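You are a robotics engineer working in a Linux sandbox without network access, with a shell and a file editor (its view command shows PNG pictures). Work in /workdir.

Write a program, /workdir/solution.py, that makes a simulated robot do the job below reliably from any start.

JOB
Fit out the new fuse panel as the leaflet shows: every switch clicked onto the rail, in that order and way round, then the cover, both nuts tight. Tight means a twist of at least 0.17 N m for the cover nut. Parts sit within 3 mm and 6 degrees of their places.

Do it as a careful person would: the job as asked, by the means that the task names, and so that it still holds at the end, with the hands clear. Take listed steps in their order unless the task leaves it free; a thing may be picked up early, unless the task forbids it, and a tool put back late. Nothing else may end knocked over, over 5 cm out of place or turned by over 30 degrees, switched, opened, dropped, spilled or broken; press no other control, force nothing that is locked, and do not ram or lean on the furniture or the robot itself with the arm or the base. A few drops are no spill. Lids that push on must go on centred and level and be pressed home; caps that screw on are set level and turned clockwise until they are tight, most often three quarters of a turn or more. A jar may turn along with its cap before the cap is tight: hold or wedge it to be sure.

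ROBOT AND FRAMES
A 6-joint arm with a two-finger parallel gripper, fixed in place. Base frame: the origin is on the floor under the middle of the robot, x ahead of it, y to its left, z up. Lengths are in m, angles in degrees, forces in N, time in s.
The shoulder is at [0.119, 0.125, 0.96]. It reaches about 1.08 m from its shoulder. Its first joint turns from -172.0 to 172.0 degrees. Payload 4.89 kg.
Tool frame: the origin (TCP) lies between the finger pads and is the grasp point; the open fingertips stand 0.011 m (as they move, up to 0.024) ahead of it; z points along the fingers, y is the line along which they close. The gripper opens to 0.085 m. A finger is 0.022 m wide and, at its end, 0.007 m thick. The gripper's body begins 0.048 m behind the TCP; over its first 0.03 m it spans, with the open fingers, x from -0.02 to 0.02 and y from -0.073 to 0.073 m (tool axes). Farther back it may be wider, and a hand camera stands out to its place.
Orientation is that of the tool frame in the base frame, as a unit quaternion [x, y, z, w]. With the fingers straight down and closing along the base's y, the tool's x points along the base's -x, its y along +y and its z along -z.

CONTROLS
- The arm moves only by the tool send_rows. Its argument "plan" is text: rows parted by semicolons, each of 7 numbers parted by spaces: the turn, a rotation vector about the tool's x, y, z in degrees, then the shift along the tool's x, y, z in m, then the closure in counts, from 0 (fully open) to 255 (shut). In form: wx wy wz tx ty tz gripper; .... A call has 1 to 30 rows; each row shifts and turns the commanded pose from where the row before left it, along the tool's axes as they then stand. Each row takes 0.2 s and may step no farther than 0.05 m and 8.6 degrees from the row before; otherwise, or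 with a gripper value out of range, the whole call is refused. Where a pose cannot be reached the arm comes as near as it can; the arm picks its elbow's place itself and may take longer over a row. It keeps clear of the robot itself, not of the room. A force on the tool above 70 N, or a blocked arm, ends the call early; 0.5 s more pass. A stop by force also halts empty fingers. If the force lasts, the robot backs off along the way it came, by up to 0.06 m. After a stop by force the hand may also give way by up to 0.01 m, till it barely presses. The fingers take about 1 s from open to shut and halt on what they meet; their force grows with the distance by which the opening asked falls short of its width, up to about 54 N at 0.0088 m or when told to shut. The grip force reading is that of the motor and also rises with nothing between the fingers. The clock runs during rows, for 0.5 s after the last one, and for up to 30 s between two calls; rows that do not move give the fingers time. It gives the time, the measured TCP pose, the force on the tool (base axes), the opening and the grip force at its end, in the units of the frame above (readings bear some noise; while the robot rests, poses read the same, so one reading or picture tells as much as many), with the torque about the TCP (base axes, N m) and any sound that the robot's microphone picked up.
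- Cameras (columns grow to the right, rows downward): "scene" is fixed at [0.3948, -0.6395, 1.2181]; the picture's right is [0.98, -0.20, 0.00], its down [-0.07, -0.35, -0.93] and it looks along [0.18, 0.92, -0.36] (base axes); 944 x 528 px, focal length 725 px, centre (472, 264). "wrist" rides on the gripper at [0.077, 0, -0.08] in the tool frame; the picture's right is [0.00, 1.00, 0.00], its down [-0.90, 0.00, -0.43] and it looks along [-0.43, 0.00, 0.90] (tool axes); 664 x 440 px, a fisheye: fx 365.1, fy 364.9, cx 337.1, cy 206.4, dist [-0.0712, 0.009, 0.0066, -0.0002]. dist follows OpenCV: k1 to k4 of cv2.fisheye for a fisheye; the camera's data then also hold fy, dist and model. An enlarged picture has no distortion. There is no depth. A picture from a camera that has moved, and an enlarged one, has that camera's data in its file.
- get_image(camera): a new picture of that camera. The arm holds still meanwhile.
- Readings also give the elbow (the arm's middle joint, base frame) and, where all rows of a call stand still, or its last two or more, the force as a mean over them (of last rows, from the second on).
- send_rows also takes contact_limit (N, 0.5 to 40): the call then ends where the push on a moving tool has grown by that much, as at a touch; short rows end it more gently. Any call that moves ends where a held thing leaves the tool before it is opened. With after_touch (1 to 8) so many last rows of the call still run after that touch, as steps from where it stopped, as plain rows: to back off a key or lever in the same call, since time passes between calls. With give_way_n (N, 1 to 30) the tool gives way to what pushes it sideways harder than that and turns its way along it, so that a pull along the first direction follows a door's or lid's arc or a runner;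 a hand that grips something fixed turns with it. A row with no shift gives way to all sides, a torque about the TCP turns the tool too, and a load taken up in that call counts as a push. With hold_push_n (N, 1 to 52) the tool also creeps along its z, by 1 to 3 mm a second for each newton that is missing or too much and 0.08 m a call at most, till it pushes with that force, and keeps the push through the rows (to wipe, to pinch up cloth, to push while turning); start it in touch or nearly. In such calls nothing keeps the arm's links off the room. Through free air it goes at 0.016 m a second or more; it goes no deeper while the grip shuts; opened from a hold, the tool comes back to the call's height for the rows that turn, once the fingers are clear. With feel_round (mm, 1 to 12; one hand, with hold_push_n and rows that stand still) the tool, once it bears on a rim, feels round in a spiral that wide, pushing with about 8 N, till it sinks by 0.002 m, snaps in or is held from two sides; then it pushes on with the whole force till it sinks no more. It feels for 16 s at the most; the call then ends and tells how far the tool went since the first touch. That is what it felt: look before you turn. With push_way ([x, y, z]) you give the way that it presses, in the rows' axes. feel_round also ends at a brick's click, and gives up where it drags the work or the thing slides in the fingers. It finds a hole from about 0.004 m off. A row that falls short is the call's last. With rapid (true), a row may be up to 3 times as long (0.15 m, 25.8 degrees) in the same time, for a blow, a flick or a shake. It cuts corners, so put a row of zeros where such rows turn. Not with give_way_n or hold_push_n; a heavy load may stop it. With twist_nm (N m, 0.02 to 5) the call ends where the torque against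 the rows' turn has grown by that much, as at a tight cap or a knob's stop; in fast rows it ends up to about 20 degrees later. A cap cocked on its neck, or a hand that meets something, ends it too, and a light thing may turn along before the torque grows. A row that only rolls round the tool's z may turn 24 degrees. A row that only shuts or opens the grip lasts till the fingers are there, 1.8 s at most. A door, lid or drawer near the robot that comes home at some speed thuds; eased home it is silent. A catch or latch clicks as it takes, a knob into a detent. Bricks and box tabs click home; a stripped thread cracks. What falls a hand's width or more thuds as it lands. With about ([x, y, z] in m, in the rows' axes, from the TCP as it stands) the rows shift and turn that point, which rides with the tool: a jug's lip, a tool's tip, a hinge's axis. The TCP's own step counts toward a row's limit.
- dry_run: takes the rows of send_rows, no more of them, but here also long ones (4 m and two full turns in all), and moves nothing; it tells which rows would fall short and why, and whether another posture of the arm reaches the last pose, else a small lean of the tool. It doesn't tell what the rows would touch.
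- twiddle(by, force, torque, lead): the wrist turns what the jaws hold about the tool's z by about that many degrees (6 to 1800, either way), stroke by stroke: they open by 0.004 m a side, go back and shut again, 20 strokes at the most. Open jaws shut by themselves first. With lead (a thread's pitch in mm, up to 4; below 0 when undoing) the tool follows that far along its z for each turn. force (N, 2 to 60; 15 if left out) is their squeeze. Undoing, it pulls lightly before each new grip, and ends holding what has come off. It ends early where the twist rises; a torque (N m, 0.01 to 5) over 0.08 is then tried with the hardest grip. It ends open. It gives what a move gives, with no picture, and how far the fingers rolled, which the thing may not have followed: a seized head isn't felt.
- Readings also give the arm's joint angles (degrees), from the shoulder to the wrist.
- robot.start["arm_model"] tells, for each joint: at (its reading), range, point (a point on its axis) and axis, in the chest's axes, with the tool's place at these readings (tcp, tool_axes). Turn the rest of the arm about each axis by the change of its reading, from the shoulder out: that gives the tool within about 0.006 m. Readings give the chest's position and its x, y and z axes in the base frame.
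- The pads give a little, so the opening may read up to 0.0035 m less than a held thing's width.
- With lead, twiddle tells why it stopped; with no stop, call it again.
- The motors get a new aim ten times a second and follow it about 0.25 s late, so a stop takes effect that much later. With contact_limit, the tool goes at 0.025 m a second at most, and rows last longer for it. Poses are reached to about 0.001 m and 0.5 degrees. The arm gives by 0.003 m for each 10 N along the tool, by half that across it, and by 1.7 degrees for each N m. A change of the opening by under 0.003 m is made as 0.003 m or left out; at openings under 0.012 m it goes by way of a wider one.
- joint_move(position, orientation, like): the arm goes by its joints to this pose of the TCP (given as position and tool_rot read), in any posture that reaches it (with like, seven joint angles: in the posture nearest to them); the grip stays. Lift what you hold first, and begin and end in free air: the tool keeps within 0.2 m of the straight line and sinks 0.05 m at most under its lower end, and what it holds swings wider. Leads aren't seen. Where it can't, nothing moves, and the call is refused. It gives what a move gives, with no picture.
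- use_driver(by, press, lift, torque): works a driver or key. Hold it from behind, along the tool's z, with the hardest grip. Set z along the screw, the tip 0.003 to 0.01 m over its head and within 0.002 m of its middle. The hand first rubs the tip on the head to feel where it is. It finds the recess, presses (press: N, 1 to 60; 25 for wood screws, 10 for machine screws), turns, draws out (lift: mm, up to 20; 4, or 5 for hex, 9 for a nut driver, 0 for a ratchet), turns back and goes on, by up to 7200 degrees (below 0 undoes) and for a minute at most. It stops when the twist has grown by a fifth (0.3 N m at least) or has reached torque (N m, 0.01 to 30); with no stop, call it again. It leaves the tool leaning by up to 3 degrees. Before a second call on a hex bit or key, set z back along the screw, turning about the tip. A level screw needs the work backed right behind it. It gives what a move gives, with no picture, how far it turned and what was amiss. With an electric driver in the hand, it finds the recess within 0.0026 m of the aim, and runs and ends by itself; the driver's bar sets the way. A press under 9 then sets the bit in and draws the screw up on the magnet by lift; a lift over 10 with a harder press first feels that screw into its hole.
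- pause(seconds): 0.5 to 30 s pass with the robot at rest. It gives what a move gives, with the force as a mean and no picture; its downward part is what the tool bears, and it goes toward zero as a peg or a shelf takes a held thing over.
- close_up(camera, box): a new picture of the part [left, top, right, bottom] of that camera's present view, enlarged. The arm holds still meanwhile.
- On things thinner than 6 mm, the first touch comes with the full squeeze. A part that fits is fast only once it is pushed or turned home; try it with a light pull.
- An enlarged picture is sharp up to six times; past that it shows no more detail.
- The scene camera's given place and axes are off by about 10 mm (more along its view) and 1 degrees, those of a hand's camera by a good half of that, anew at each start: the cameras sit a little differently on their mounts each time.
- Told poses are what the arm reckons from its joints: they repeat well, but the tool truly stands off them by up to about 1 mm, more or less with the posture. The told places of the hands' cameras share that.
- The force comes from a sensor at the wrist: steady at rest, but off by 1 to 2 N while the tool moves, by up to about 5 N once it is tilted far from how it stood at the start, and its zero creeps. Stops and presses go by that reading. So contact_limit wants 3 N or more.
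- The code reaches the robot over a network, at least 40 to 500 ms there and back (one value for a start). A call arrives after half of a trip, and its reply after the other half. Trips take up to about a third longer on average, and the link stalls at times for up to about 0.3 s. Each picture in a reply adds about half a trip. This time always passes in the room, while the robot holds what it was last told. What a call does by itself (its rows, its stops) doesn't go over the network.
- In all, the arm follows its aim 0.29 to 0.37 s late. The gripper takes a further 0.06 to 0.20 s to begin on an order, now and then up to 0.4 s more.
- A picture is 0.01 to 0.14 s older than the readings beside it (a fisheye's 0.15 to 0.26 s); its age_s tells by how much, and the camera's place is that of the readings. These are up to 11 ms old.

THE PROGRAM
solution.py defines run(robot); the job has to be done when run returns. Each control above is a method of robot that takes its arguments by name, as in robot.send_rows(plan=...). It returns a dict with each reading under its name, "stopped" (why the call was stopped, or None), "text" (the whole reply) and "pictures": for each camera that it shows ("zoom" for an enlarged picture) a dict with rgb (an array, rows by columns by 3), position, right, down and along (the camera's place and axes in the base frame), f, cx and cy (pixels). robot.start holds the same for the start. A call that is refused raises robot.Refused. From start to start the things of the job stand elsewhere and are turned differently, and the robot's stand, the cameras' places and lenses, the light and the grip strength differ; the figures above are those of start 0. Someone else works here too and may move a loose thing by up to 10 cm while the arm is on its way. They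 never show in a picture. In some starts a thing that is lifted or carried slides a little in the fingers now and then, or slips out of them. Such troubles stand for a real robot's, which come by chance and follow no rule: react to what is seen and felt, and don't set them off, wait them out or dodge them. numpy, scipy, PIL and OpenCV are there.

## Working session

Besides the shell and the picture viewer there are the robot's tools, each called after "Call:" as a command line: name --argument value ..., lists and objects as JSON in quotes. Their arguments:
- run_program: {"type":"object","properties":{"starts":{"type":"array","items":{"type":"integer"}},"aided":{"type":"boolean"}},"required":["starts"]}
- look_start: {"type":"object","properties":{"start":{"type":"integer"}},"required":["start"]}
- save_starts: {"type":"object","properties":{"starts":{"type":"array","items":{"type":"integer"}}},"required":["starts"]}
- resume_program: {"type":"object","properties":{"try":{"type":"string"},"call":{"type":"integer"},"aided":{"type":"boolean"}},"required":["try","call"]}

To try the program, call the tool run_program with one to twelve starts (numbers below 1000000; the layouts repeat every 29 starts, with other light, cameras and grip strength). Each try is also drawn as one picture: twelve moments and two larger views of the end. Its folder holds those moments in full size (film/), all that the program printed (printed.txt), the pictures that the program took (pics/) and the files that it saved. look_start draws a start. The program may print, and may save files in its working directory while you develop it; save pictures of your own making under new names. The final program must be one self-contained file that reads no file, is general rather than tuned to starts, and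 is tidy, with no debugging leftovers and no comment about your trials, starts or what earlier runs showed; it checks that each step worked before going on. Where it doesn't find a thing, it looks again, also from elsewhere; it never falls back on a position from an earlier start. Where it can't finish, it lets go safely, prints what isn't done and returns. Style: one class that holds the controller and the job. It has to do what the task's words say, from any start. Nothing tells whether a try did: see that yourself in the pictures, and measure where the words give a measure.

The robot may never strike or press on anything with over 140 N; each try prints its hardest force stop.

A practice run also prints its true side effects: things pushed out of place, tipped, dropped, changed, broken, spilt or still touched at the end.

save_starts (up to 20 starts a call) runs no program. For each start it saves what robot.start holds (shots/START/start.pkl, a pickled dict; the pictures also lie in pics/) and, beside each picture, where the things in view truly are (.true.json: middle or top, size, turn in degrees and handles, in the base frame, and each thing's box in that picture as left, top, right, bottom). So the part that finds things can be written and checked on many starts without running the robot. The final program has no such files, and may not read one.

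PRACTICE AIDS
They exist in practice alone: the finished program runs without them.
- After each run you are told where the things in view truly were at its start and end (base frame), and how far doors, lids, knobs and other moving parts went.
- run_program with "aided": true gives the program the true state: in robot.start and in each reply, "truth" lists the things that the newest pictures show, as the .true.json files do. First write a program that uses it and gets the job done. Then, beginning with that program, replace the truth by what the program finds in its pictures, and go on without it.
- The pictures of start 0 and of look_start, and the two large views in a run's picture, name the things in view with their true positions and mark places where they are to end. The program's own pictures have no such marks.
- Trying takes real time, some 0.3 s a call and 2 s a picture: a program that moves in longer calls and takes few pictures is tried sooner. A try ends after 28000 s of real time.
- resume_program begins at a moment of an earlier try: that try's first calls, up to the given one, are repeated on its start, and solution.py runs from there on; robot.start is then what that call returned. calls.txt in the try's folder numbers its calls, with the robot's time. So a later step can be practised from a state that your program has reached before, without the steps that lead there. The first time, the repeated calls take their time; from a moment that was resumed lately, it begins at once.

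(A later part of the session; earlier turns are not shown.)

```bash
cd /workdir && cat src/c_vision.py
```

```text
# ---------------------------------------------------------------- vision

NOTHING = np.zeros((0, 4, 4))


def make_view(picture, hand):
    """A pinhole picture with its camera's pose and the blocks of the hand in front of it."""
    told = shift(*np.array(picture['position']) * 1000)
    axes = np.c_[picture['right'], picture['down'], picture['along']]
    told[:3, :3] = Rotation.from_matrix(axes).as_matrix()
    lens = np.array([[picture['f'], 0, picture['cx'] - 0.5], [0, picture['f'], picture['cy'] - 0.5],
                     [0, 0, 1]])
    return SimpleNamespace(rgb=np.asarray(picture['rgb'], np.float32), told=told, pose=told,
                           lens=lens, hand=hand)


def project(view, points):
    ray = place(inv(view.pose), points) @ view.lens.T
    return (ray[..., :2] / np.maximum(ray[..., 2:], 1e-3)).astype(np.float32)


def sample(view, points):
    """The colours at an array of points (rows, columns, 3)."""
    return cv2.remap(view.rgb, project(view, points), None, cv2.INTER_LINEAR,
                     borderMode=cv2.BORDER_REPLICATE)


def in_sight(view, points, blocks):
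    pixels = project(view, points)
    seen = ((pixels > 3) & (pixels < np.array(view.rgb.shape[1::-1]) - 4)).all(1)
    seen[seen] = ~hidden(points[seen], view.pose[:3, 3], np.concatenate([blocks, view.hand]))
    return seen


def edge_candidates(view, thing, pose, reach, others):
    """For each edge point in sight, the strongest edges that the picture shows to either side."""
    points, tangents = place(pose, thing.points), thing.tangents @ pose[:3, :3].T
    rays = points - view.pose[:3, 3]
    normals = np.cross(rays / norm(rays, axis=1, keepdims=True), tangents)
    use = in_sight(view, points, np.concatenate([pose @ thing.blocks, others]))
    use &= norm(normals, axis=1) > 0.35
    if use.sum() < 8:
        return None
    points, tangents, normals = points[use], tangents[use], normals[use]
    normals /= norm(normals, axis=1, keepdims=True)
    pixel = np.median(rays[use] @ view.pose[:3, 2]) / view.lens[0, 0]
    blur = max(0.7 * pixel, 0.15, reach / 45)
    across = np.arange(-int(reach / blur * 1.5) - 4, int(reach / blur * 1.5) + 5) * blur / 1.5
    strip = points[:, None] + across[:, None] * normals[:, None]
    profile = np.mean([sample(view, strip + t * max(pixel, 0.3) * tangents[:, None])
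                       for t in (-1.5, -0.5, 0.5, 1.5)], 0)
    step = norm(gaussian_filter1d(profile, 1.5, axis=1, order=1), axis=2) * 2.6
    dip = gaussian_filter1d(profile.mean(2), max(1.5, 0.5 / blur), axis=1)
    dip = np.maximum(gaussian_filter1d(profile.mean(2), 4 + 1.5 / blur, axis=1) - dip, 0) * 2
    contrast = np.where(thing.is_line[use, None], dip, step)
    before, here, after = contrast[:, :-2], contrast[:, 1:-1], contrast[:, 2:]
    peak = np.where((here > before) & (here >= after), here, 0)
    fine = (before - after) / np.minimum(2 * (before - 2 * here + after), -1e-6)
    best = np.argsort(-peak, axis=1)[:, :7]
    strength = np.take_along_axis(peak, best, 1)
    offsets = np.take_along_axis(across[1:-1] + fine.clip(-1, 1) * blur / 1.5, best, 1)
    faint = np.clip(np.take_along_axis(profile.mean(2)[:, 1:-1], best, 1) / 8, 5, 14)
    weights = strength ** 2 / (strength ** 2 + faint ** 2)
    return points, normals, offsets, weights, np.full(len(points), pixel)


def fit(thing, pose, views, slack, others=NOTHING, frame=None, grain=0.25):
    """Moves a shape, by about slack (three shifts, three turns, in the frame), onto its edges.

    Returns the pose, the share of the edge points in sight that the pictures bear out, and
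    their number. grain is how closely the edges are expected to agree.
    """
    frame = shift(*place(pose, thing.middle)) if frame is None else frame
    slack = np.maximum(slack, 1e-3)
    wide = 1.5 * (slack[:3].max() + np.radians(slack[3:].max()) * thing.radius)
    total, support, count = np.zeros(6), 0.0, 0
    for first, reach in ((True, wide), (False, min(wide, 2.5)), (False, 0)):
        found = [edge_candidates(view, thing, pose, reach + 3 * grain + 1, others) for view in views]
        if not any(found):
            return pose, 0.0, 0
        points, normals, offsets, weights, pixels = map(np.concatenate, zip(*filter(None, found)))
        normals = normals @ frame[:3, :3]
        rows = np.c_[normals, np.radians(np.cross(place(inv(frame), points), normals))]
        tight = np.maximum(0.8 * pixels, grain)[:, None]

        def agreement(moves, width, every=1):
            miss = offsets[::every] - (moves @ rows[::every].T)[..., None]
            return weights[::every] * np.maximum(1 - (miss / (2.5 * width[::every])) ** 2, 0) ** 2

        def settle(move, widths):
            for width in widths:
                votes = agreement(move, np.maximum(tight, width))
                aims = (votes * offsets).sum(1) / (votes.sum(1) + 1e-9)
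                pull = rows.T * votes.max(1) / np.maximum(tight[:, 0], width) ** 2 / 4
                move = np.linalg.solve(pull @ rows + np.diag(slack ** -2.0),
                                       pull @ aims - total / slack ** 2)
            return move

        starts, coarse = np.zeros((1, 6)), reach / 9
        if first:
            tries = np.random.default_rng(0).uniform(-1.2, 1.2, (1500, 6)) * slack
            merit = agreement(tries, np.maximum(tight, coarse), len(rows) // 200 + 1).max(2).mean(1)
            starts = np.r_[starts, tries[np.argsort(-merit)[:6]]]
        moves = np.array([settle(start, coarse * np.array([1, 1, 0.7, 0.5, 0.3, 0.2, 0, 0]))
                          for start in starts])
        merit = agreement(moves, tight).max(2).mean(1)
        best = np.argmax(merit - 0.004 * (((total + moves) / slack) ** 2).sum(1))
        pose = frame @ screw(moves[best]) @ inv(frame) @ pose
        total, support, count = total + moves[best], merit[best], len(rows)
    return pose, support, count


def open_sight(view, blocks):
    """A picture that is 1 where neither the hand nor the blocks stand in the way, else 0."""
    rows, columns = view.rgb.shape[:2]
    u, v = np.meshgrid(np.arange(3, columns, 8), np.arange(3, rows, 8))
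    far = place(view.pose, np.c_[u.ravel(), v.ravel(), np.ones(u.size)] @ inv(view.lens).T * 3000)
    clear = ~hidden(far, view.pose[:3, 3], np.concatenate([blocks, view.hand]))
    clear = cv2.erode(clear.reshape(u.shape).astype(np.float32), np.ones((3, 3)), borderValue=0)
    return cv2.resize(clear, (columns, rows), interpolation=cv2.INTER_NEAREST)


def make_scan(views, frame, size, cell, hiding=NOTHING, solid=NOTHING, top=0):
    """A level grid, centred in the frame, on which to gather the edges that the views show.

    The hiding blocks stand in the way of the views; edges on the solid ones don't count.
    Things are sought from the frame's height up to top above it.
    """
    images = []
    for view in views:
        pixel = (view.pose[2, 3] - frame[2, 3] - top / 2) / view.lens[0, 0]
        image = np.log(cv2.GaussianBlur(view.rgb, (0, 0), 0.35 * cell / pixel) + 25)
        images.append((view, image, open_sight(view, hiding)))
    return SimpleNamespace(frame=frame @ shift(-size[0] / 2, -size[1] / 2) @ np.diag([cell] * 3 + [1]),
                           shape=(int(top / cell) + 1, int(size[1] / cell), int(size[0] / cell)),
                           cell=cell, images=images, solid=grown(solid, 0.7 * cell), maps={}, stacks={})


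def edge_maps(scan, level):
    """How clearly the views show an edge in each cell of a level, for eight directions."""
    if level not in scan.maps:
        shape, frame = scan.shape[1:], scan.frame @ shift(z=level)
        total, seen = np.zeros((8, *shape), np.float32), np.full(shape, 0.25, np.float32)
        for view, *layers in scan.images:
            plane = view.lens @ (inv(view.pose) @ frame)[:3, [0, 1, 3]]
            image, clear = (cv2.warpPerspective(layer, plane, shape[::-1], flags=cv2.INTER_LINEAR
                                                | cv2.WARP_INVERSE_MAP) for layer in layers)
            dx, dy = cv2.Scharr(image, -1, 1, 0) / 16, cv2.Scharr(image, -1, 0, 1) / 16
            cos, sin, power = (cv2.transform(a * b, np.ones((1, 3)) / 3) for a, b in
                               ((dx + dy, dx - dy), (2 * dx, dy), (np.hypot(dx, dy),) * 2))
            for k in range(8):
                along = cos * np.float32(np.cos(k * np.pi / 4)) + sin * np.float32(np.sin(k * np.pi / 4))
                total[k] += np.maximum(-2 * along - power, 0) / (power + 0.02) * clear
            seen += clear
        if len(scan.solid):
            cells = np.indices((1, *shape)).reshape(3, -1)[::-1].T
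            total *= ~inside(place(frame, cells), scan.solid).reshape(shape)
        cross = cv2.getStructuringElement(cv2.MORPH_CROSS, (3, 3))
        scan.maps[level] = np.array([cv2.dilate(m, cross).ravel() for m in 1000 * total / seen], np.uint16)
    return scan.maps[level]


def edge_stack(scan, level):
    """The edge maps of the scan's whole depth from this level up, one long row a direction."""
    if level not in scan.stacks:
        scan.stacks[level] = np.hstack([edge_maps(scan, level + i) for i in range(scan.shape[0])])
    return scan.stacks[level]


def sweep(thing, rest, scan, count, turn_range=360):
    """The likeliest poses in the scan, with scores, for a shape that rests so, by its upper edges."""
    points, tangents = place(rest, thing.points), thing.tangents @ rest[:3, :3].T
    upper = (np.abs(tangents[:, 2]) < 0.75) & ~thing.is_line
    for x, y in product((-1500, 1500), repeat=2):
        upper &= ~hidden(points, np.array([x, y, 10000.0]), rest @ thing.blocks)
    chosen = np.flatnonzero(upper)[np.linspace(0, upper.sum() - 1, 64).astype(int)]
    points, headings = points[chosen] / scan.cell, heading(tangents[chosen].T)
    stacks = [edge_stack(scan, round(level)) for level in points[:, 2]]
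    reach = int(norm(points[:, :2], axis=1).max()) + 2
    margin = reach * (scan.shape[2] + 1)
    size = np.prod(scan.shape) - 2 * margin
    best, best_yaw = np.zeros(size, np.uint16), np.zeros(size, np.float32)
    for yaw in np.arange(0, turn_range, np.degrees(1.8 / reach)):
        offsets = np.round(place(turn(z=yaw), points)).astype(int) @ [1, scan.shape[2], 0] + margin
        score = np.zeros(size, np.uint16)
        for stack, k, at in zip(stacks, np.round((headings + yaw) / 22.5).astype(int) % 8, offsets):
            score += stack[k, at:at + size]
        best_yaw[score > best] = yaw
        np.maximum(best, score, out=best)
    best, best_yaw = (np.pad(values, margin).reshape(scan.shape) for values in (best, best_yaw))
    found, apart = [], int(12 / scan.cell)
    for _ in range(count):
        k, j, i = np.unravel_index(best.argmax(), scan.shape)
        pose = scan.frame @ shift(i, j, k) @ np.diag([1 / scan.cell] * 3 + [1])
        found.append((best[k, j, i] / 64000, pose @ turn(z=best_yaw[k, j, i]) @ rest))
        best[:, max(j - apart, 0):j + apart + 1, max(i - apart, 0):i + apart + 1] = 0
    return found


def calibrate(sightings, box):
    """The camera's error on its mount and the box's pose, from (view, box as it sees it) pairs."""
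    def unpack(x):
        return screw(x[:6]), shift(*x[6:9]) @ turn(z=x[9])

    def misses(x):
        mount, guess = unpack(x)
        middle = shift(*BOX.middle)
        errors = [unscrew(inv(guess @ middle) @ view.told @ mount @ inv(view.pose) @ seen @ middle)
                  for view, seen in sightings]
        return np.r_[(np.array(errors) / [0.5, 0.5, 0.5, 0.15, 0.15, 0.08]).ravel(),
                     x[:6] / [8, 8, 15, 1, 1, 1]]

    result = least_squares(misses, np.r_[np.zeros(6), box[:3, 3], heading(box[:3, 0])],
                           loss='soft_l1')
    return *unpack(result.x), np.median(np.abs(result.fun))


def colour_at(thing, pose, spots, views, others):
    """The median colour of these spots of a shape in each view that shows enough of them."""
    points, colours = place(pose, spots), []
    for view in views:
        seen = in_sight(view, points, np.concatenate([pose @ thing.blocks, others]))
        colours.append(np.median(sample(view, points[None, seen])[0], 0) if seen.sum() > 5
                       else np.full(3, np.nan))
    return np.array(colours)


def is_brass(pose, views, others):
    """Whether what looks like a nut at this pose has a nut's colour."""
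    spots = [(radius * np.cos(a), radius * np.sin(a), z) for a in np.arange(12) * np.pi / 6
             for radius, z in ((7.5, -0.2), (12.1, 6), (12.1, 11), (7.5, 14.2))]
    red, _, blue = colour_at(NUT, pose, spots, views, others).T
    return ((red - blue) > 0.38 * red).any()


def label_misfits(thing, pose, views, others):
    """How far the colour of a switch's label is from that of each kind; all 0 if it isn't seen."""
    across = np.linspace(2.5 - thing.half, thing.half - 2.5, 5)
    label = (list(product(across, (-20, 0, 11, 13, 15, 17, 19, 20), [NOSE_TOP + 0.3]))
             + list(product(across, (-17.8, -11.2), (72, 75)))
             + list(product(across, (-15.5, -13.5), [LEVER_TOP + 0.3])))
    body = (list(product(across, (-39, -26, 26, 39), [SHOULDER_TOP + 0.3])) if pose[2, 2] > 0.7 else
            list(product((-thing.half, thing.half), np.linspace(-35, 35, 5), (15, 35)))
            + list(product(across, (-41.5, 41.5), (15, 35))))
    shares = np.log((colour_at(thing, pose, label, views, others) + 1)
                    / (colour_at(thing, pose, body, views, others) + 1))
    shares = shares[np.isfinite(shares).all(1)]
    return {kind: np.std(np.median(shares, 0) - np.log(colour)) if len(shares) else 0.0
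            for kind, colour in LABELS.items() if shape_of(kind) is thing}


def print_contrast(pose, view):
    """How much a switch's label varies where the print should be, opposite the lever."""
    spots = np.stack(np.meshgrid(np.linspace(-4.5, 4.5, 30), np.linspace(4, 8, 8), [NOSE_TOP]), -1)
    return sample(view, place(pose, spots[:, :, 0])).mean(2).std(1).mean()
```

```bash
cd /workdir && cat src/d_job.py
```

```text
# ---------------------------------------------------------------- the controller and the job

FLAT = np.array([1.0, 1, 0, 0, 0, 1])      # how a thing on the table is free to move
UPRIGHT, SIDES, ENDS = [np.eye(4)], [turn(y=90), turn(y=-90)], [turn(x=90), turn(x=-90)]


class PanelFitter:
    """Steps raise RuntimeError when they go wrong; the job then looks round and tries again."""

    def __init__(self, robot):
        self.robot = robot
        self.read(robot.start)
        self.aim, self.closure = self.tool, 0     # what the arm and the fingers were last told
        self.mount = np.eye(4)                    # the wrist camera's error on its mount
        self.table = 740.0                        # a first guess; the box gives the true height
        self.box = self.leaflet = self.outline = None
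        self.loose, self.fitted = [], []          # parts: kind, shape, pose
        self.held = self.grip = self.in_hand = None

    # ------------------------------------------------------------ moving

    def read(self, reply):
        self.reply = reply
        self.tool = shift(*np.array(reply['position']) * 1000)
        self.tool[:3, :3] = Rotation.from_quat(reply['tool_rot']).as_matrix()
        self.opening = reply['grip_width'] * 1000
        self.force = np.array(reply.get('mean force', reply['ft_force']))

    def send(self, poses, **limits):
        """Runs a row to each pose. Returns whether one of the limits ended the move."""
        for first in range(0, len(poses), 30):
            start, rows = self.aim, []
            for pose in poses[first:first + 30]:
                step, self.aim = unscrew(inv(self.aim) @ pose), pose
                rows.append('%.4f %.4f %.4f %.6f %.6f %.6f %d'
                            % (*step[3:], *step[:3] / 1000, self.closure))
            self.read(self.robot.send_rows(plan='; '.join(rows), **limits))
            stopped = self.reply['stopped'] or ''
            fell_short = 'out of reach' in self.reply['text']
            if "row's line" in stopped:
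                way = self.aim[:3, 3] - start[:3, 3]
                left = (self.aim[:3, 3] - self.tool[:3, 3]) @ way / (way @ way + 1e-9)
                self.aim = shift(*-left * way) @ self.aim
            elif stopped or fell_short:
                self.aim = self.tool
            if self.held and self.closure == 255 and self.opening < self.grip.width - 5:
                raise RuntimeError(f'the {self.held.kind} part slipped out of the fingers')
            if 'asked' in stopped:
                return True
            if stopped or fell_short:
                raise RuntimeError(stopped or 'the arm fell short')
        return False

    def move(self, goal, step=45.0, **limits):
        poses = glide(self.aim, goal, step)
        if poses is None:
            raise RuntimeError('a straight move is out of reach')
        return self.send(poses + [goal] * (0 if limits else 2), **limits)      # still rows to settle

    def nudge(self, change, step=45.0, **limits):
        """Moves by a change of pose in the base frame."""
        return self.move(change @ self.aim, step, **limits)

    def bring(self, goal):
        """Moves until the measured pose is the goal, taking up the play in the joints."""
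        self.move(goal)
        for _ in range(3):
            error = unscrew(inv(self.tool) @ goal)
            if norm(error[:2]) < 0.35 and abs(error[2]) < 0.8 and norm(error[3:]) < 0.3:
                break
            self.move(self.aim @ screw(0.6 * error))

    def set_fingers(self, opening):
        self.closure = int(np.clip(round(255 * (1 - opening / WIDEST)), 0, 255))
        self.send([self.aim] * 2)

    def world(self, without=None):
        """All that stands on the table, as blocks."""
        solids = [part.pose @ part.shape.blocks for part in self.loose + self.fitted
                  if part is not without and part is not self.held]
        solids += [pose @ thing.blocks for thing, pose in ((BOX, self.box), (LEAFLET, self.leaflet))
                   if pose is not None]
        return np.concatenate([NOTHING] + solids)

    def route(self, goal):
        """The lowest clear way to the goal, as poses for rows; None if there is none."""
        if not posture(goal):
            return None
        world = np.concatenate([self.world(), [block(-2e3, 2e3, -2e3, 2e3, 0, self.table)]])
        opening = max(self.opening, WIDEST * (1 - self.closure / 255))
        load = np.concatenate([hand_blocks(round(opening)),
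                               self.in_hand @ self.held.shape.blocks if self.held else NOTHING])

        def gap(pose):
            arm = posture(pose)
            return clearance(np.concatenate([pose @ load, arm.links if arm else NOTHING]), world, 20)

        ends = [(end, min(gap(end) - 1, 8)) for end in (self.aim, goal)]
        if ends[1][1] < 1:
            return None

        def margin(pose):
            """The gap to keep: a wide one, but for the way straight up from the ends."""
            return min(18, *(least + 0.2 * (norm((pose - end)[:2, 3]) + 60 * norm((pose - end)[:3, :3]))
                             for end, least in ends))

        def clear(start, end):
            poses = glide(start, end, 15)
            return poses and all(gap(pose) >= margin(pose) for pose in poses)

        def raised(pose, height):
            inward = (SHOULDER - pose[:3, 3]) * [1, 1, 0]
            tries = [shift(*inward / norm(inward) * pull + [0, 0, max(height - pose[2, 3], 0)]) @ pose
                     for pull in (0, 15, 40, 80, 140, -40, -90)]
            return next(filter(posture, tries), pose)

        for bend, height in product((None, 620, 500), (0, 110, 140, 170, 200, 240, 290, 350)):
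            stops = [self.aim] + [raised(end, self.table + height) for end in (self.aim, goal)] + [goal]
            if bend:
                middle = (stops[1][:3, 3] + stops[2][:3, 3]) / 2 - SHOULDER
                middle[:2] *= bend / norm(middle[:2])
                stops.insert(2, shift(*SHOULDER + middle) @ turn(z=heading(middle)) @ DOWN)
            legs = [leg for leg in zip(stops, stops[1:]) if norm(leg[0] - leg[1]) > 1e-6]
            if all(clear(*leg) for leg in legs):
                return [pose for leg in legs for pose in glide(*leg) + [leg[1]]]
        return None

    def travel(self, goal):
        poses = self.route(goal)
        if poses is None:
            raise RuntimeError('there is no clear way for the arm')
        self.send(poses + [goal] * 2)
        drift = unscrew(inv(self.aim) @ self.tool)
        self.aim = self.aim @ screw(drift * np.repeat([0.5, 0.5 * (norm(drift[3:]) > 0.6)], 3))

    # ------------------------------------------------------------ looking

    def picture(self):
        picture = self.robot.close_up(camera='wrist', box=[132, 6, 532, 406])['pictures']['zoom']
        margin = 5 if self.box is None else 0.5
        view = make_view(picture, self.tool @ grown(hand_blocks(round(self.opening))[:-1], margin))
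        view.pose = view.told @ self.mount
        return view

    def look_from(self, poses):
        """A picture from the first of these poses that the arm can get to, in a list."""
        for pose in poses:
            if self.route(pose):
                self.travel(pose)
                return [self.picture()]
        return []

    def survey(self, attempt):
        """Pictures of the whole bench from above; each attempt looks from other places."""
        self.set_fingers(WIDEST)
        stagger, side = ((0, 1), (11, -1), (-9, 1))[attempt % 3]
        stations = [(540, a) for a in (-12, 14, 40, 66)] + [(810, a) for a in (66, 46, 27, 8, -12)]
        views = []
        for radius, angle in stations:
            angle += stagger
            target = place(shift(*SHOULDER[:2], self.table) @ turn(z=angle), [radius, 0, 0])
            yaw = angle + (150 if side > 0 else 190)
            views += self.look_from(viewpoint(target, 490, yaw, slant) for slant in (0, 6, 12, 18))
        return views

    def find_box(self, views):
        """Finds the box and the leaflet behind it, as well as an uncalibrated camera allows."""
        guesses = []
        for view in views:
            grid = level_grid(shift(*view.pose[:2, 3], self.table), (800, 800), 4)
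            guesses += [(*guess, view) for guess in
                        sweep(BOX, np.eye(4), [view], [open_sight(view, NOTHING)], grid, 1, 180)]
        guesses.sort(key=lambda guess: -guess[0])
        fits = [(*fit(BOX, pose, [view], [6, 6, 14, 0.7, 0.7, 1.5]), view)
                for _, pose, view in guesses[:4]]
        box, support, count, view = max(fits, key=lambda found: found[1] * found[2])
        if support < 0.55 or count < 400:
            raise RuntimeError('the box was not found')
        if box[:2, 1] @ box[:2, 3] < 0:
            box = box @ turn(z=180)
        self.box = box
        self.calibrate(views, [12, 12, 12, 1, 1, 1.5])
        self.find_leaflet(views)

    def find_leaflet(self, views):
        box = self.box @ BOX.blocks
        grid = level_grid(self.box @ shift(y=220), (800, 320), 4)
        guesses = sweep(LEAFLET, turn(z=-30), views, [open_sight(v, box) for v in views], grid, 4, 60)
        fits = [fit(LEAFLET, pose, views, [25, 6, 0, 0, 0, 2], box, pose, 2) for _, pose in guesses]
        pose, support, _ = max(fits, key=lambda found: found[1])
        if support < 0.6:
            raise RuntimeError('the leaflet was not found')
        self.leaflet = pose

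    def calibrate(self, views, slack):
        """Measures the camera's mount, the box's pose and the table's height together."""
        fits = [(view, *fit(BOX, self.box, [view], slack)) for view in views]
        sightings = [(view, pose) for view, pose, support, count in fits
                     if support > 0.55 and count > 400]
        self.mount, self.box, misfit = calibrate(sightings, self.box)
        self.table = self.box[2, 3]
        for view in views:
            view.pose = view.told @ self.mount
        return len(sightings) >= 6 and misfit < 1

    def get_bearings(self, attempt):
        self.box = self.leaflet = None
        self.nudge(shift(z=max(0, self.table + 370 - self.aim[2, 3])))
        views = self.survey(attempt)
        self.find_box(views)
        close, yaw = [], heading(self.box[:3, 0])
        for side, slant in ((180, 0), (180, 35), (135, 15), (90, 30), (45, 15), (0, 35), (-45, 15)):
            close += self.look_from(viewpoint(place(self.box, BOX.middle), 300, yaw + side, slant + more)
                                    for more in (0, 10, 20))
        self.calibrate(views + close, [10, 10, 10, 1, 1, 1.5])
        if not self.calibrate(views + close, [2, 2, 2, 0.4, 0.4, 0.4]):
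            raise RuntimeError('the pictures of the box do not agree')
        self.find_leaflet(views)
        self.take_stock(views)

    def missing(self):
        """The kinds of the parts that are neither fitted nor known to lie about."""
        kinds = list(ORDER) + ['cover', 'nut', 'nut']
        for part in self.fitted + self.loose:
            if part.kind in kinds:
                kinds.remove(part.kind)
        return kinds

    def search(self, views, grid, guesses_for):
        """Adds the missing parts that the views show; guesses_for lists (shape, rotations, count)."""
        known = self.world()
        masks = [open_sight(view, known) for view in views]
        found = []
        for thing, rotations, count in guesses_for:
            wanted = any(shape_of(kind) is thing for kind in self.missing())
            for rotation in rotations if wanted else ():
                yaws = (0, 180) if rotation[2, 2] > 0.9 and thing is not NUT else (0,)
                span = 1 if thing is NUT and abs(rotation[2, 2]) > 0.9 else 360 / len(yaws)
                slack = [3, 3, 0, 0, 0, 0 if span == 1 else min(4, 240 / thing.radius)]
                for _, pose in sweep(thing, resting(thing, rotation), views, masks, grid, count, span):
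                    if clearance(pose @ thing.blocks, known) > -5:
                        found += [(thing, *fit(thing, pose @ turn(z=yaw), views, slack, known, grain=0.5))
                                  for yaw in yaws]
        for thing, pose, support, count in sorted(found, key=lambda hit: -hit[2]):
            if support > 0.46 and count > 30 and clearance(pose @ thing.blocks, self.world()) > -2.5:
                kind = 'cover' if thing is COVER else identify(thing, pose, views, self.world())
                if kind in self.missing():
                    self.loose.append(SimpleNamespace(kind=kind, shape=thing, pose=pose))

    def take_stock(self, views):
        """Finds all loose parts anew."""
        self.loose = []
        self.search(views, level_grid(self.box, (1400, 800), 4), [(COVER, UPRIGHT, 2)])
        grid = level_grid(self.box, (1400, 800), 2.5)
        self.search(views, grid, [(BREAKER, UPRIGHT, 24), (DOUBLE, UPRIGHT + SIDES, 8),
                                  (BREAKER, SIDES, 5), (NUT, UPRIGHT, 14)])
        spots = corners(self.world())[:, :2].astype(np.float32)
        if self.outline is not None:
            spots = np.concatenate([spots, self.outline[:, 0]])
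        self.outline = cv2.convexHull(spots)        # all within it is table

    def look_round(self, attempt, wanted):
        """Takes stock, from more and more places while the wanted part isn't among the loose."""
        views = []
        for more in range(3):
            views += self.survey(attempt + more)
            self.take_stock(views)
            if any(part.kind == wanted for part in self.loose):
                return
        raise RuntimeError(f'the {wanted} part was not found')

    def confirm(self, part, slack=4.0):
        """Measures a loose part in a new picture, and makes sure that its neighbours haven't moved."""
        view = self.picture()
        for other in [part] + [other for other in self.loose if other is not part]:
            spin = 0 if other.kind == 'nut' else min(1, 60 / other.shape.radius)
            pose, support, count = fit(other.shape, other.pose, [view], [slack, slack, 0.4, 0, 0, spin * slack],
                                       self.world(other), grain=0.35)
            in_view = count > 0.3 * len(other.shape.points)
            if other is part and support > 0.42:
                part.pose = shift(z=part.pose[2, 3] - pose[2, 3]) @ pose
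            elif other is part or (in_view and support < 0.33):
                raise RuntimeError(f'the {other.kind} part is not where it was')

    def measure_held(self, view):
        """Updates how the held part sits in the fingers."""
        thing = self.held.shape
        pads = self.tool @ shift(z=fingertip(self.opening) - 8)
        spin = {'nut': 0, 'cover': 0.5}.get(self.held.kind, 0.6)
        near, far = (fit(thing, self.tool @ self.in_hand, [view], slack, self.world(), pads) for slack in
                     ([0.6, 0.6, 0.6, 0.6, 1, spin], [7, 1, 7, 1, 12, spin]))
        pose, support, _ = far if far[1] > near[1] + 0.04 else near
< truncated lines 295-297 >
...    self.in_hand = inv(self.tool) @ pose

    def sight(self):
        """Measures the held part and returns the box's pose, both from one picture."""
        view = self.picture()
        self.measure_held(view)
        panel = joined([BOX] + [part.shape for part in self.fitted],
                       [np.eye(4)] + [inv(self.box) @ part.pose for part in self.fitted])
        carried = self.tool @ self.in_hand
        box, support, count = fit(panel, self.box, [view], [1, 1, 0.7, 0.15, 0.15, 0.2],
                                  grown(carried @ self.held.shape.blocks, 1), shift(*carried[:3, 3]))
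        return box if support > 0.4 and count > 60 else self.box

    # ------------------------------------------------------------ planning

    def merit(self, pose, grip, world):
        """How well the hand gets at a thing at this pose with this grip; None if it can't."""
        tool = pose @ grip.tool
        if tool[2, 2] > -0.5 or corners(tool @ hand_blocks(grip.width))[:, 2].min() < self.table + 1.4:
            return None
        arms = [posture(p) for p in (tool, tool @ shift(z=-APPROACH), shift(z=40) @ tool)]
        if not all(arms) or max(abs(arm.roll) for arm in arms) > ROLL_LIMIT - 3:
            return None
        stretch = max(arm.stretch for arm in arms)
        hand = np.concatenate([tool @ hand_blocks(grip.opening, APPROACH), arms[0].links, arms[1].links])
        gap = clearance(hand, world, 12)
        if gap < 2 or stretch > 798:
            return None
        return grip.merit + gap / 6 - 1 - (1 + tool[2, 2]) - max(stretch - 770, 0) / 50

    def best_grip(self, pose, grips, world):
        """The best of these grips and its merit, or (None, None)."""
        rated = [(self.merit(pose, grip, world), grip) for grip in grips]
        return max((pair for pair in rated if pair[0] is not None), key=lambda pair: pair[0],
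                   default=(None, None))

    def free_places(self, part, near, rotations, world):
        """Poses on clear table for a part, turned in these ways, the nearest first."""
        spots = place(self.box, list(product(range(-600, 601, 35), range(-280, 400, 35), [0])))
        spots = np.concatenate([[[*near[:2], self.table]], spots])
        for spot in sorted(spots, key=lambda spot: norm(spot - near)):
            if (cv2.pointPolygonTest(self.outline, (spot[0], spot[1]), True) < 35
                    or clearance(shift(*spot) @ block(-9, 9, -9, 9, 0, 30)[None], world) < 18):
                continue
            for rotation, yaw in product(rotations, range(0, 360, 30)):
                pose = shift(*spot) @ turn(z=yaw) @ resting(part.shape, rotation)
                if clearance(pose @ part.shape.blocks, world, 20) > 16:
                    yield pose

    def moves(self, part, pose, steps, world, grips=None):
        """Yields (merit, grip, new pose): first moves of so many that end in a fitting grip."""
        rotations = UPRIGHT if steps == 1 else SIDES
        groups = [[grip] for grip in grips] if grips else moving_grips(part.kind)
        picks = []
        for group in groups:
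            if min((rotation @ group[0].tool)[2, 2] for rotation in rotations) < -0.5:
                rated = ((0 if grips else self.merit(pose, grip, world), grip) for grip in group)
                picks += islice((pair for pair in rated if pair[0] is not None), 1)
        picks = sorted(picks, key=lambda pair: -pair[0])[:14]
        middle = place(pose, part.shape.middle)
        for goal in self.free_places(part, middle, rotations, world) if picks else ():
            rated = [(pick, self.merit(goal, grip, world), grip) for pick, grip in picks]
            rated = [(pick + put, grip) for pick, put, grip in rated if put is not None]
            if not rated:
                continue
            if steps == 1:
                then = self.best_grip(goal, fitting_grips(part.kind), world)[0]
            else:
                then = next(self.moves(part, goal, 1, world), (None,))[0]
            if then is not None:
                merit, grip = max(rated, key=lambda pair: pair[0])
                change = unscrew(inv(pose) @ goal)
                yield merit + then - norm(change[:3]) / 300 - norm(change[3:]) / 200, grip, goal

    def plan_move(self, part, pose, grips=None):
        """The grip and the new pose for a part that can't be fitted from where it is."""
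        world = self.world(part)
        plans = []
        for steps, count in ((1, 40), (2, 8)):
            plans += [(merit - 1.5 * steps, grip, goal) for merit, grip, goal in
                      islice(self.moves(part, pose, steps, world, grips), count)]
            if plans and max(plan[0] for plan in plans) > -2.5:
                break
        if not plans:
            raise RuntimeError(f'the hand cannot get at the {part.kind} part')
        return max(plans, key=lambda plan: plan[0])[1:]

    # ------------------------------------------------------------ handling

    def pick(self, part, grip):
        self.set_fingers(grip.opening)
        self.travel(part.pose @ grip.tool @ shift(z=-APPROACH))
        self.confirm(part)
        tool = part.pose @ grip.tool
        self.move(tool @ shift(z=-32))
        blocked = self.move(tool, 8, contact_limit=6)
        try:
            if blocked:
                raise RuntimeError(f'the fingers met something on the way to the {part.kind} part')
            self.confirm(part, 2.5)
            if (abs(inv(self.tool) @ part.pose @ grip.tool)[:3, 3] > (4, 3, 4.5)).any():
                raise RuntimeError(f'the {part.kind} part is not between the fingers')
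            self.set_fingers(0)
            if abs(self.opening - grip.width) > 3.5:
                raise RuntimeError(f'the fingers did not close on the {part.kind} part')
        except RuntimeError:
            self.let_go(grip)
            raise
        self.held, self.grip, self.in_hand = part, grip, inv(self.tool) @ part.pose
        self.in_hand[1, 3] -= (inv(self.tool) @ part.pose @ grip.tool)[1, 3]    # the fingers centre it
        self.nudge(shift(z=12), 6)
        self.nudge(shift(z=28))

    def let_go(self, grip):
        """Opens the fingers a little and draws them back."""
        self.held = None
        self.set_fingers(grip.opening)
        self.move(self.aim @ shift(z=-APPROACH), 20)

    def set_down(self, pose):
        part = self.held
        self.travel(shift(z=35) @ pose @ inv(self.in_hand))
        self.measure_held(self.picture())
        self.move(shift(z=8) @ pose @ inv(self.in_hand))
        self.measure_held(self.picture())
        tool = pose @ inv(self.in_hand)
        self.move(shift(z=4) @ tool)
        self.move(shift(z=-4) @ tool, 1.5, contact_limit=4)
        part.pose = pose
        self.let_go(self.grip)
        self.confirm(part)

    def fetch(self, kind):
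        """Takes up a part of this kind in a fitting grip, first setting it upright if need be."""
        for _ in range(5):
            options = []
            for part in self.loose:
                if part.kind == kind:
                    merit, grip = (self.best_grip(part.pose, fitting_grips(kind), self.world(part))
                                   if part.pose[2, 2] > 0.99 else (None, None))
                    options.append((-9 if merit is None else merit, part, grip))
            if not options:
                raise RuntimeError(f'no {kind} part is in sight')
            _, part, grip = max(options, key=lambda option: option[0])
            if grip:
                return self.pick(part, grip)
            grip, goal = self.plan_move(part, part.pose)
            self.pick(part, grip)
            self.set_down(goal)
        raise RuntimeError(f'the {kind} part could not be set upright')

    def hover(self, pose_in_box, box=None):
        """The tool's pose that puts the held part at this pose in the box."""
        return (self.box if box is None else box) @ pose_in_box @ inv(self.in_hand)

    def finish(self, pose_in_box):
        part = self.held
        part.pose = self.box @ pose_in_box
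        self.loose = [other for other in self.loose if other is not part]
        self.fitted.append(part)
        self.let_go(self.grip)

    # ------------------------------------------------------------ the job

    def fit_switch(self, index):
        self.fetch(ORDER[index])
        slot = slot_of(index)
        low = STOP_TOP - SEAT + 4 if index == len(ORDER) - 1 else 10
        self.travel(self.hover(shift(3, 0, LEVER_TOP + 10) @ slot))
        box = self.sight()
        pads = place(inv(self.in_hand), [(x, 0, fingertip(self.opening)) for x in (-11, 11)])
        if (pads[:, 0].min() < -self.held.shape.half - 0.3 or pads[:, 2].max() > NOSE_TOP - 9
                or abs(pads[0, 2] - pads[1, 2]) > 3):
            raise RuntimeError('the switch sits badly in the fingers')
        self.move(self.hover(shift(3, 0, LEVER_TOP + 2) @ slot, box))
        if self.move(self.hover(shift(3, 0, low) @ slot, box), 10, contact_limit=8):
            raise RuntimeError('the switch met something on its way into the box')
        for x, y in ((0, 0), (0, 0), (-0.4, 0.8), (-0.4, -0.8), (0.6, 0), (0, 1.6), (0, -1.6)):
            box = self.sight()
            seat = self.hover(shift(x, y) @ slot, box)
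            self.bring(shift(z=low) @ seat)
            self.nudge(shift(z=-low - 1.5), 2, contact_limit=7)
            if self.tool[2, 3] - seat[2, 3] < 3 and self.press_home():
                return self.finish(slot)
            self.nudge(shift(z=seat[2, 3] + low - self.aim[2, 3]))
        raise RuntimeError('the switch did not click onto the rail')

    def press_home(self):
        """Pushes harder and harder until the switch clicks."""
        rest, clicked = self.aim, False
        while not clicked and self.force[2] < 47 and rest[2, 3] - self.aim[2, 3] < 30:
            self.nudge(shift(z=-np.clip((50 - self.force[2]) / 4, 1.5, 5)), 2.5)
            clicked = 'snap' in str(self.reply.get('heard'))
        self.move(shift(z=self.tool[2, 3] - rest[2, 3] + 0.5) @ rest, 5)
        return clicked

    def fit_cover(self):
        self.fetch('cover')
        seat = shift(z=RIM)
        above = SEAT + LEVER_TOP - RIM + 5
        self.travel(self.hover(shift(z=above + 12) @ seat))
        self.move(self.hover(shift(z=above) @ seat, self.sight()))
        above = SEAT + NOSE_TOP - RIM + 2.5
        for x, y, yaw in ((0, 0, 0), (0, 0, 0), (0.7, 0, 0), (-0.7, 0, 0), (0, 0.7, 0), (0, -0.7, 0),
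                          (0, 0, 0.3), (0, 0, -0.3)):
            goal = self.hover(shift(x, y) @ turn(z=yaw) @ seat, self.sight())
            self.bring(shift(z=above) @ goal)
            self.nudge(shift(z=-above - 2), 2, contact_limit=6)
            if self.tool[2, 3] - goal[2, 3] < 2:
                return self.finish(seat)
            self.nudge(shift(z=goal[2, 3] + above - self.aim[2, 3]))
        raise RuntimeError('the cover did not go over the switches and studs')

    def fit_nut(self, side):
        self.fetch('nut')
        self.start_nut(side)
        self.tighten()

    def start_nut(self, side):
        """Sets the nut on its stud and gives it most of a turn, without letting go."""
        def over_stud(box, x, y, height):
            spot = place(box, [STUD_X * side + x, y, height])
            return shift(*spot) @ turn(z=yaw) @ DOWN @ shift(*-self.in_hand[:3, 3])

        for yaw in range(0, 360, 5):
            arm = posture(over_stud(self.box, 0, 0, STUD_TOP))
            if arm and arm.roll < -160:
                break
        self.travel(over_stud(self.box, 0, 0, STUD_TOP + 25))
        box = self.sight()
        if norm(self.in_hand[:2, 2]) > 0.07 or abs(self.in_hand[0, 3]) > 4:
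            raise RuntimeError('the nut sits badly in the fingers')
        self.move(over_stud(box, 0, 0, STUD_TOP + 5))
        for x, y in ((0, 0), (0, 0), (1, 0), (-1, 0), (0, 1), (0, -1)):
            self.bring(over_stud(self.sight(), x, y, STUD_TOP + 4))
            above = self.tool[2, 3]
            self.nudge(shift(z=-15), 1.5, contact_limit=4)
            self.send([self.aim] * 4, hold_push_n=5)
            if above - self.tool[2, 3] > 10:
                break
            self.nudge(shift(z=above - self.tool[2, 3] + 3))
            self.aim = self.tool
        else:
            raise RuntimeError('the nut did not go onto its stud')
        if self.send([self.aim @ turn(z=12 * i) for i in range(1, 27)], hold_push_n=5, twist_nm=0.15):
            raise RuntimeError('the nut binds on its stud')
        self.finish(shift(STUD_X * side, 0, RIM + 3))

    def tighten(self):
        """Screws the nut down in short strokes, which keep the fingers off the switch beside it."""
        self.aim = shift(z=self.tool[2, 3] - self.aim[2, 3]) @ self.aim
        axis = shift(*(self.aim @ self.in_hand)[:2, 3], self.table + RIM + 9 + fingertip(24))
        middle = min((axis @ turn(z=heading(self.box[:3, 0]) + yaw) @ DOWN for yaw in (0, 180)),
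                     key=lambda pose: abs(getattr(posture(pose), 'roll', 999)))
        self.move(shift(z=30) @ middle)
        self.set_fingers(30)
        if self.move(middle, 5, contact_limit=6):
            raise RuntimeError('the fingers did not get down to the nut')
        for stroke in range(45):
            self.move(middle @ turn(z=-36))
            self.set_fingers(0)
            idle = self.reply['moment'][2]
            tight = self.send([middle @ turn(z=angle) @ shift(z=1) for angle in range(-27, 37, 9)],
                              twist_nm=0.25) and idle - self.reply['moment'][2] > 0.2
            log('      M',idle,self.reply['moment'])
            self.set_fingers(30)
            if tight:
                break
        self.nudge(shift(z=60))

    def recover(self, attempt, wanted):
        """Puts down what the hand holds and takes stock again."""
        if self.held and self.opening < self.grip.width - 5:
            self.held = None
        self.nudge(shift(z=max(0, self.table + 190 - self.aim[2, 3])), 20)
        if self.held:
            grip = SimpleNamespace(**{**vars(self.grip), 'tool': inv(self.in_hand)})
            self.set_down(self.plan_move(self.held, self.tool @ self.in_hand, [grip])[1])
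        self.look_round(attempt, wanted)

    def run(self):
        self.get_bearings(0)
        steps = [(kind, self.fit_switch, (index,)) for index, kind in enumerate(ORDER)]
        steps += [('cover', self.fit_cover, ())] + [('nut', self.fit_nut, (side,)) for side in (-1, 1)]
        for kind, step, arguments in steps:
            for attempt in range(4):
                try:
                    if attempt:
                        self.recover(attempt - 1, kind)
                    step(*arguments)
                    break
                except RuntimeError as trouble:
                    print(f'{kind}: {trouble}')
            else:
                print('not done:', kind)
                return


def run(robot):
    PanelFitter(robot).run()
```

```bash
cd /workdir && cat harness.py lib.py show.py summ.py; cat solution.py
```

```text
# development wrapper: logs to log.txt in the run folder, saves views and state snapshots
import glob,pickle,time,traceback,builtins,copy
for _f in sorted(glob.glob('/workdir/src/[a-d]_*.py')): exec(compile(open(_f).read(),_f,'exec'))
np.set_printoptions(precision=2,suppress=True,linewidth=200)
LOG=open('log.txt','a',buffering=1)
def log(*a): builtins.print(*a,file=LOG)
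def print(*a): builtins.print(*a); log('PRINT',*a)
_fit=fit
FITLOG=[False]; QUIET=[0]; FITS=open('fits.pkl','ab')
def fit(thing,pose,views,slack,*a,**k):
    r=_fit(thing,pose,views,slack,*a,**k)
    if FITLOG[0] and r[2]:
        nm={id(BREAKER):'brk',id(DOUBLE):'dbl',id(NUT):'nut',id(COVER):'cov',id(LEAFLET):'leaf'}.get(id(thing),'box')
        pickle.dump(dict(n=views[0].n,nm=nm,thing=thing if nm=='box' else None,pose=pose,slack=slack,a=a,k=k,r=r),FITS); FITS.flush()
        log('      fit',nm,'sup %.2f n %d'%r[1:],unscrew(inv(pose)@r[0]))
    return r
class Counter:
    def __init__(s,r): s.r=r; s.n=0; s.start=r.start; s.Refused=r.Refused
    def __getattr__(s,k):
        f=getattr(s.r,k)
        def g(**kw): s.n+=1; return f(**kw)
        return g
class Dev(PanelFitter):
    def __init__(s,robot): PanelFitter.__init__(s,Counter(robot)); s.stock=0
    def rel(s,T): return T if s.box is None else inv(s.box)@T
    def send(s,poses,**k):
        try: return PanelFitter.send(s,poses,**k)
        finally:
            r=s.reply; T=s.rel(s.tool); R=np.eye(3) if s.box is None else s.box[:3,:3]
            if not QUIET[0] or r['stopped'] or 'out of reach' in r['text']: log('  #%d t%.0f'%(s.robot.n,r['time']),len(poses),k or '',T[:3,3].round(1),'lag',((s.tool[:3,3]-s.aim[:3,3])@R).round(1),unscrew(s.tool@inv(s.aim))[3:]@R,'F',(s.force@R).round(1),'w%.1f'%s.opening,r.get('heard',''),(r['stopped'] or '')[:50],'SHORT' if 'out of reach' in r['text'] else '')
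    def picture(s):
        v=PanelFitter.picture(s); v.n=s.robot.n
        pickle.dump(SimpleNamespace(**{**vars(v),'rgb':cv2.imencode('.png',v.rgb.astype('u1'))[1],'tool':s.tool}),open('view%d.pkl'%v.n,'wb'))
        return v
    def look_from(s,poses):
        QUIET[0]+=1
        try: return PanelFitter.look_from(s,poses)
        finally: QUIET[0]-=1
    def snapshot(s,tag):
        d={k:v for k,v in vars(s).items() if k not in('robot','reply')}
        pickle.dump(d,open('state_%s_%d.pkl'%(tag,s.robot.n),'wb'))
    def restore(s,path):
        path=glob.glob(path)[0]; d=pickle.load(open(path,'rb')); vars(s).update(d); s.robot.n=int(path[:-4].split('_')[-1])
        for p in s.loose+s.fitted: p.shape=shape_of(p.kind)
    def take_stock(s,views):
        t=time.time(); s.stock+=1
        pickle.dump(([SimpleNamespace(**{**vars(v),'rgb':v.rgb.astype('u1')}) for v in views],{k:v for k,v in vars(s).items() if k not in('robot','reply')}),open('stock%d.pkl'%s.stock,'wb'))
        PanelFitter.take_stock(s,views)
        log('STOCK %.1fs'%(time.time()-t),'mount',unscrew(s.mount),'box',s.box[:3,3],'missing',s.missing(),[(p.kind,s.rel(p.pose)[:3,3].round().tolist()) for p in s.loose])
def _wrap(name,fits=False,snap=False):
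    base=getattr(PanelFitter,name)
    def f(s,*a,**k):
        if snap: s.snapshot(name+''.join(map(str,a)))
        log(name.upper(),'#%d'%s.robot.n,*[getattr(x,'kind',x) for x in a if isinstance(x,(int,str)) or hasattr(x,'kind')]); t=time.time()
        old=FITLOG[0]; FITLOG[0]=fits or (old and name=='measure_held')
        try: r=base(s,*a,**k)
        finally: FITLOG[0]=old
        if name=='plan_move': log('   plan %.1fs'%(time.time()-t),'width',r[0].width,'grip',unscrew(r[0].tool),'goal',unscrew(s.rel(r[1])))
        if name=='measure_held': log('   slide',unscrew(s.in_hand@s.grip.tool))
        return r
    setattr(Dev,name,f)
for n in('fit_switch','fit_cover','fit_nut','recover'): _wrap(n,snap=True)
for n in('pick','set_down','plan_move','press_home','let_go'): _wrap(n)
for n in('confirm','sight','measure_held'): _wrap(n,fits=True)
import glob,pickle,time,json
for _f in sorted(glob.glob('/workdir/src/[a-d]_*.py')): exec(compile(open(_f).read(),_f,'exec'))
np.set_printoptions(precision=2,suppress=True,linewidth=170)
def grow(b,m):
    b=b.copy(); b[:,:3,:3]*=1+m/norm(b[:,:3,:3],axis=1,keepdims=True); return b
def dataset(run):
    vs,truth=pickle.load(open(run+'/data.pkl','rb')); out=[]
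    for d in vs:
        v=make_view(d['pic'],d['tool']@grow(hand_blocks(d['opening'])[:-1],4)); v.tag=d['tag']; out.append(v)
    return out,truth
def draw(view,items,scale=1,others=np.zeros((0,4,4))):
    im=cv2.resize(view.rgb[:,:,::-1].astype('u1'),None,fx=scale,fy=scale,interpolation=cv2.INTER_CUBIC)
    for th,T,*c in items:
        X=place(T,th.points); ok=in_sight(view,X,np.concatenate([T@th.blocks,others]))
        for u in project(view,X[ok]): cv2.circle(im,tuple(int(x) for x in ((u+.5)*scale-.5)*16),12,c[0] if c else (0,0,255),-1,cv2.LINE_AA,4)
    return im
def tile(ims,cols,path='/workdir/tmp/a.png',scale=1):
    h=max(i.shape[0] for i in ims);w=max(i.shape[1] for i in ims)
    ims=[np.pad(i,((0,h-i.shape[0]),(0,w-i.shape[1]),(0,0))) for i in ims]
    while len(ims)%cols: ims.append(ims[0]*0)
    m=np.vstack([np.hstack(ims[i:i+cols]) for i in range(0,len(ims),cols)])
    cv2.imwrite(path,cv2.resize(m,None,fx=scale,fy=scale,interpolation=cv2.INTER_AREA))
NONE=np.zeros((0,4,4))
SH={'brk':BREAKER,'dbl':DOUBLE,'nut':NUT,'cov':COVER,'leaf':LEAFLET}
def rundir(r): return glob.glob('/workdir/runs/%03d_start%s'%(int(str(r).split('_')[0]),(str(r).split('_')+['*'])[1]))[0]
def load_view(r,n):
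    v=pickle.load(open(rundir(r)+'/view%d.pkl'%n,'rb')); v.rgb=cv2.imdecode(v.rgb,1).astype('f4'); return v
def load_fits(r):
    f=open(rundir(r)+'/fits.pkl','rb'); out=[]
    while True:
        try: d=pickle.load(f)
        except EOFError: return out
        d['thing']=d['thing'] or SH[d['nm']]; out.append(d)
def offline(path):
    s=PanelFitter.__new__(PanelFitter); vars(s).update(pickle.load(open(path,'rb')))
    for p in s.loose+s.fitted: p.shape=shape_of(p.kind)
    return s
# show.py run n1 n2 ...  (n may be given as n:raw) : overlays of the logged fits
import sys
exec(open('/workdir/lib.py').read())
r=sys.argv[1]; fits=load_fits(r); ims=[]
for a in sys.argv[2:]:
    n=int(a.split(':')[0]); v=load_view(r,n); im=None
    base=v.rgb[:,:,::-1].astype('u1').copy()
    for d in fits:
        if d['n']==n and ':' not in a:
            T=d['r'][0]; th=d['thing']; oth=d['a'][0] if d['a'] else NONE
            X=place(T,th.points); ok=in_sight(v,X,np.concatenate([T@th.blocks,oth]))
            for u in project(v,X[ok]): cv2.circle(base,tuple(int(x) for x in u*16),16,(0,0,255) if d['nm']!='box' else (255,0,255),-1,cv2.LINE_AA,4)
    cv2.putText(base,a,(5,20),0,.7,(0,255,0),2); ims.append(base)
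tile(ims,min(len(ims),3) if len(ims)!=4 else 2,scale=1 if len(ims)<3 else .75)
# summ.py first last : one block per run with the troubles
import sys,glob,re
a=int(sys.argv[1]); b=int(sys.argv[2]) if len(sys.argv)>2 else a
for d in sorted(glob.glob('/workdir/runs/*')):
    n=int(d.split('/')[-1].split('_')[0])
    if a<=n<=b:
        L=open(d+'/log.txt').read().split('\n'); print(d.split('/')[-1],'picks',sum(l.startswith('PICK') for l in L),'snaps',sum('snap' in l for l in L))
        for i,l in enumerate(L):
            if l.startswith('PRINT'):
                prev=[x for x in L[:i] if x.startswith('  #')][-1]
                print('   L%d'%(i+1),prev.split()[0],re.search(r'\[[^\]]*\]',prev).group(0),l[6:])
exec(open('/workdir/harness.py').read())
def run(robot):
    Dev(robot).run()
```

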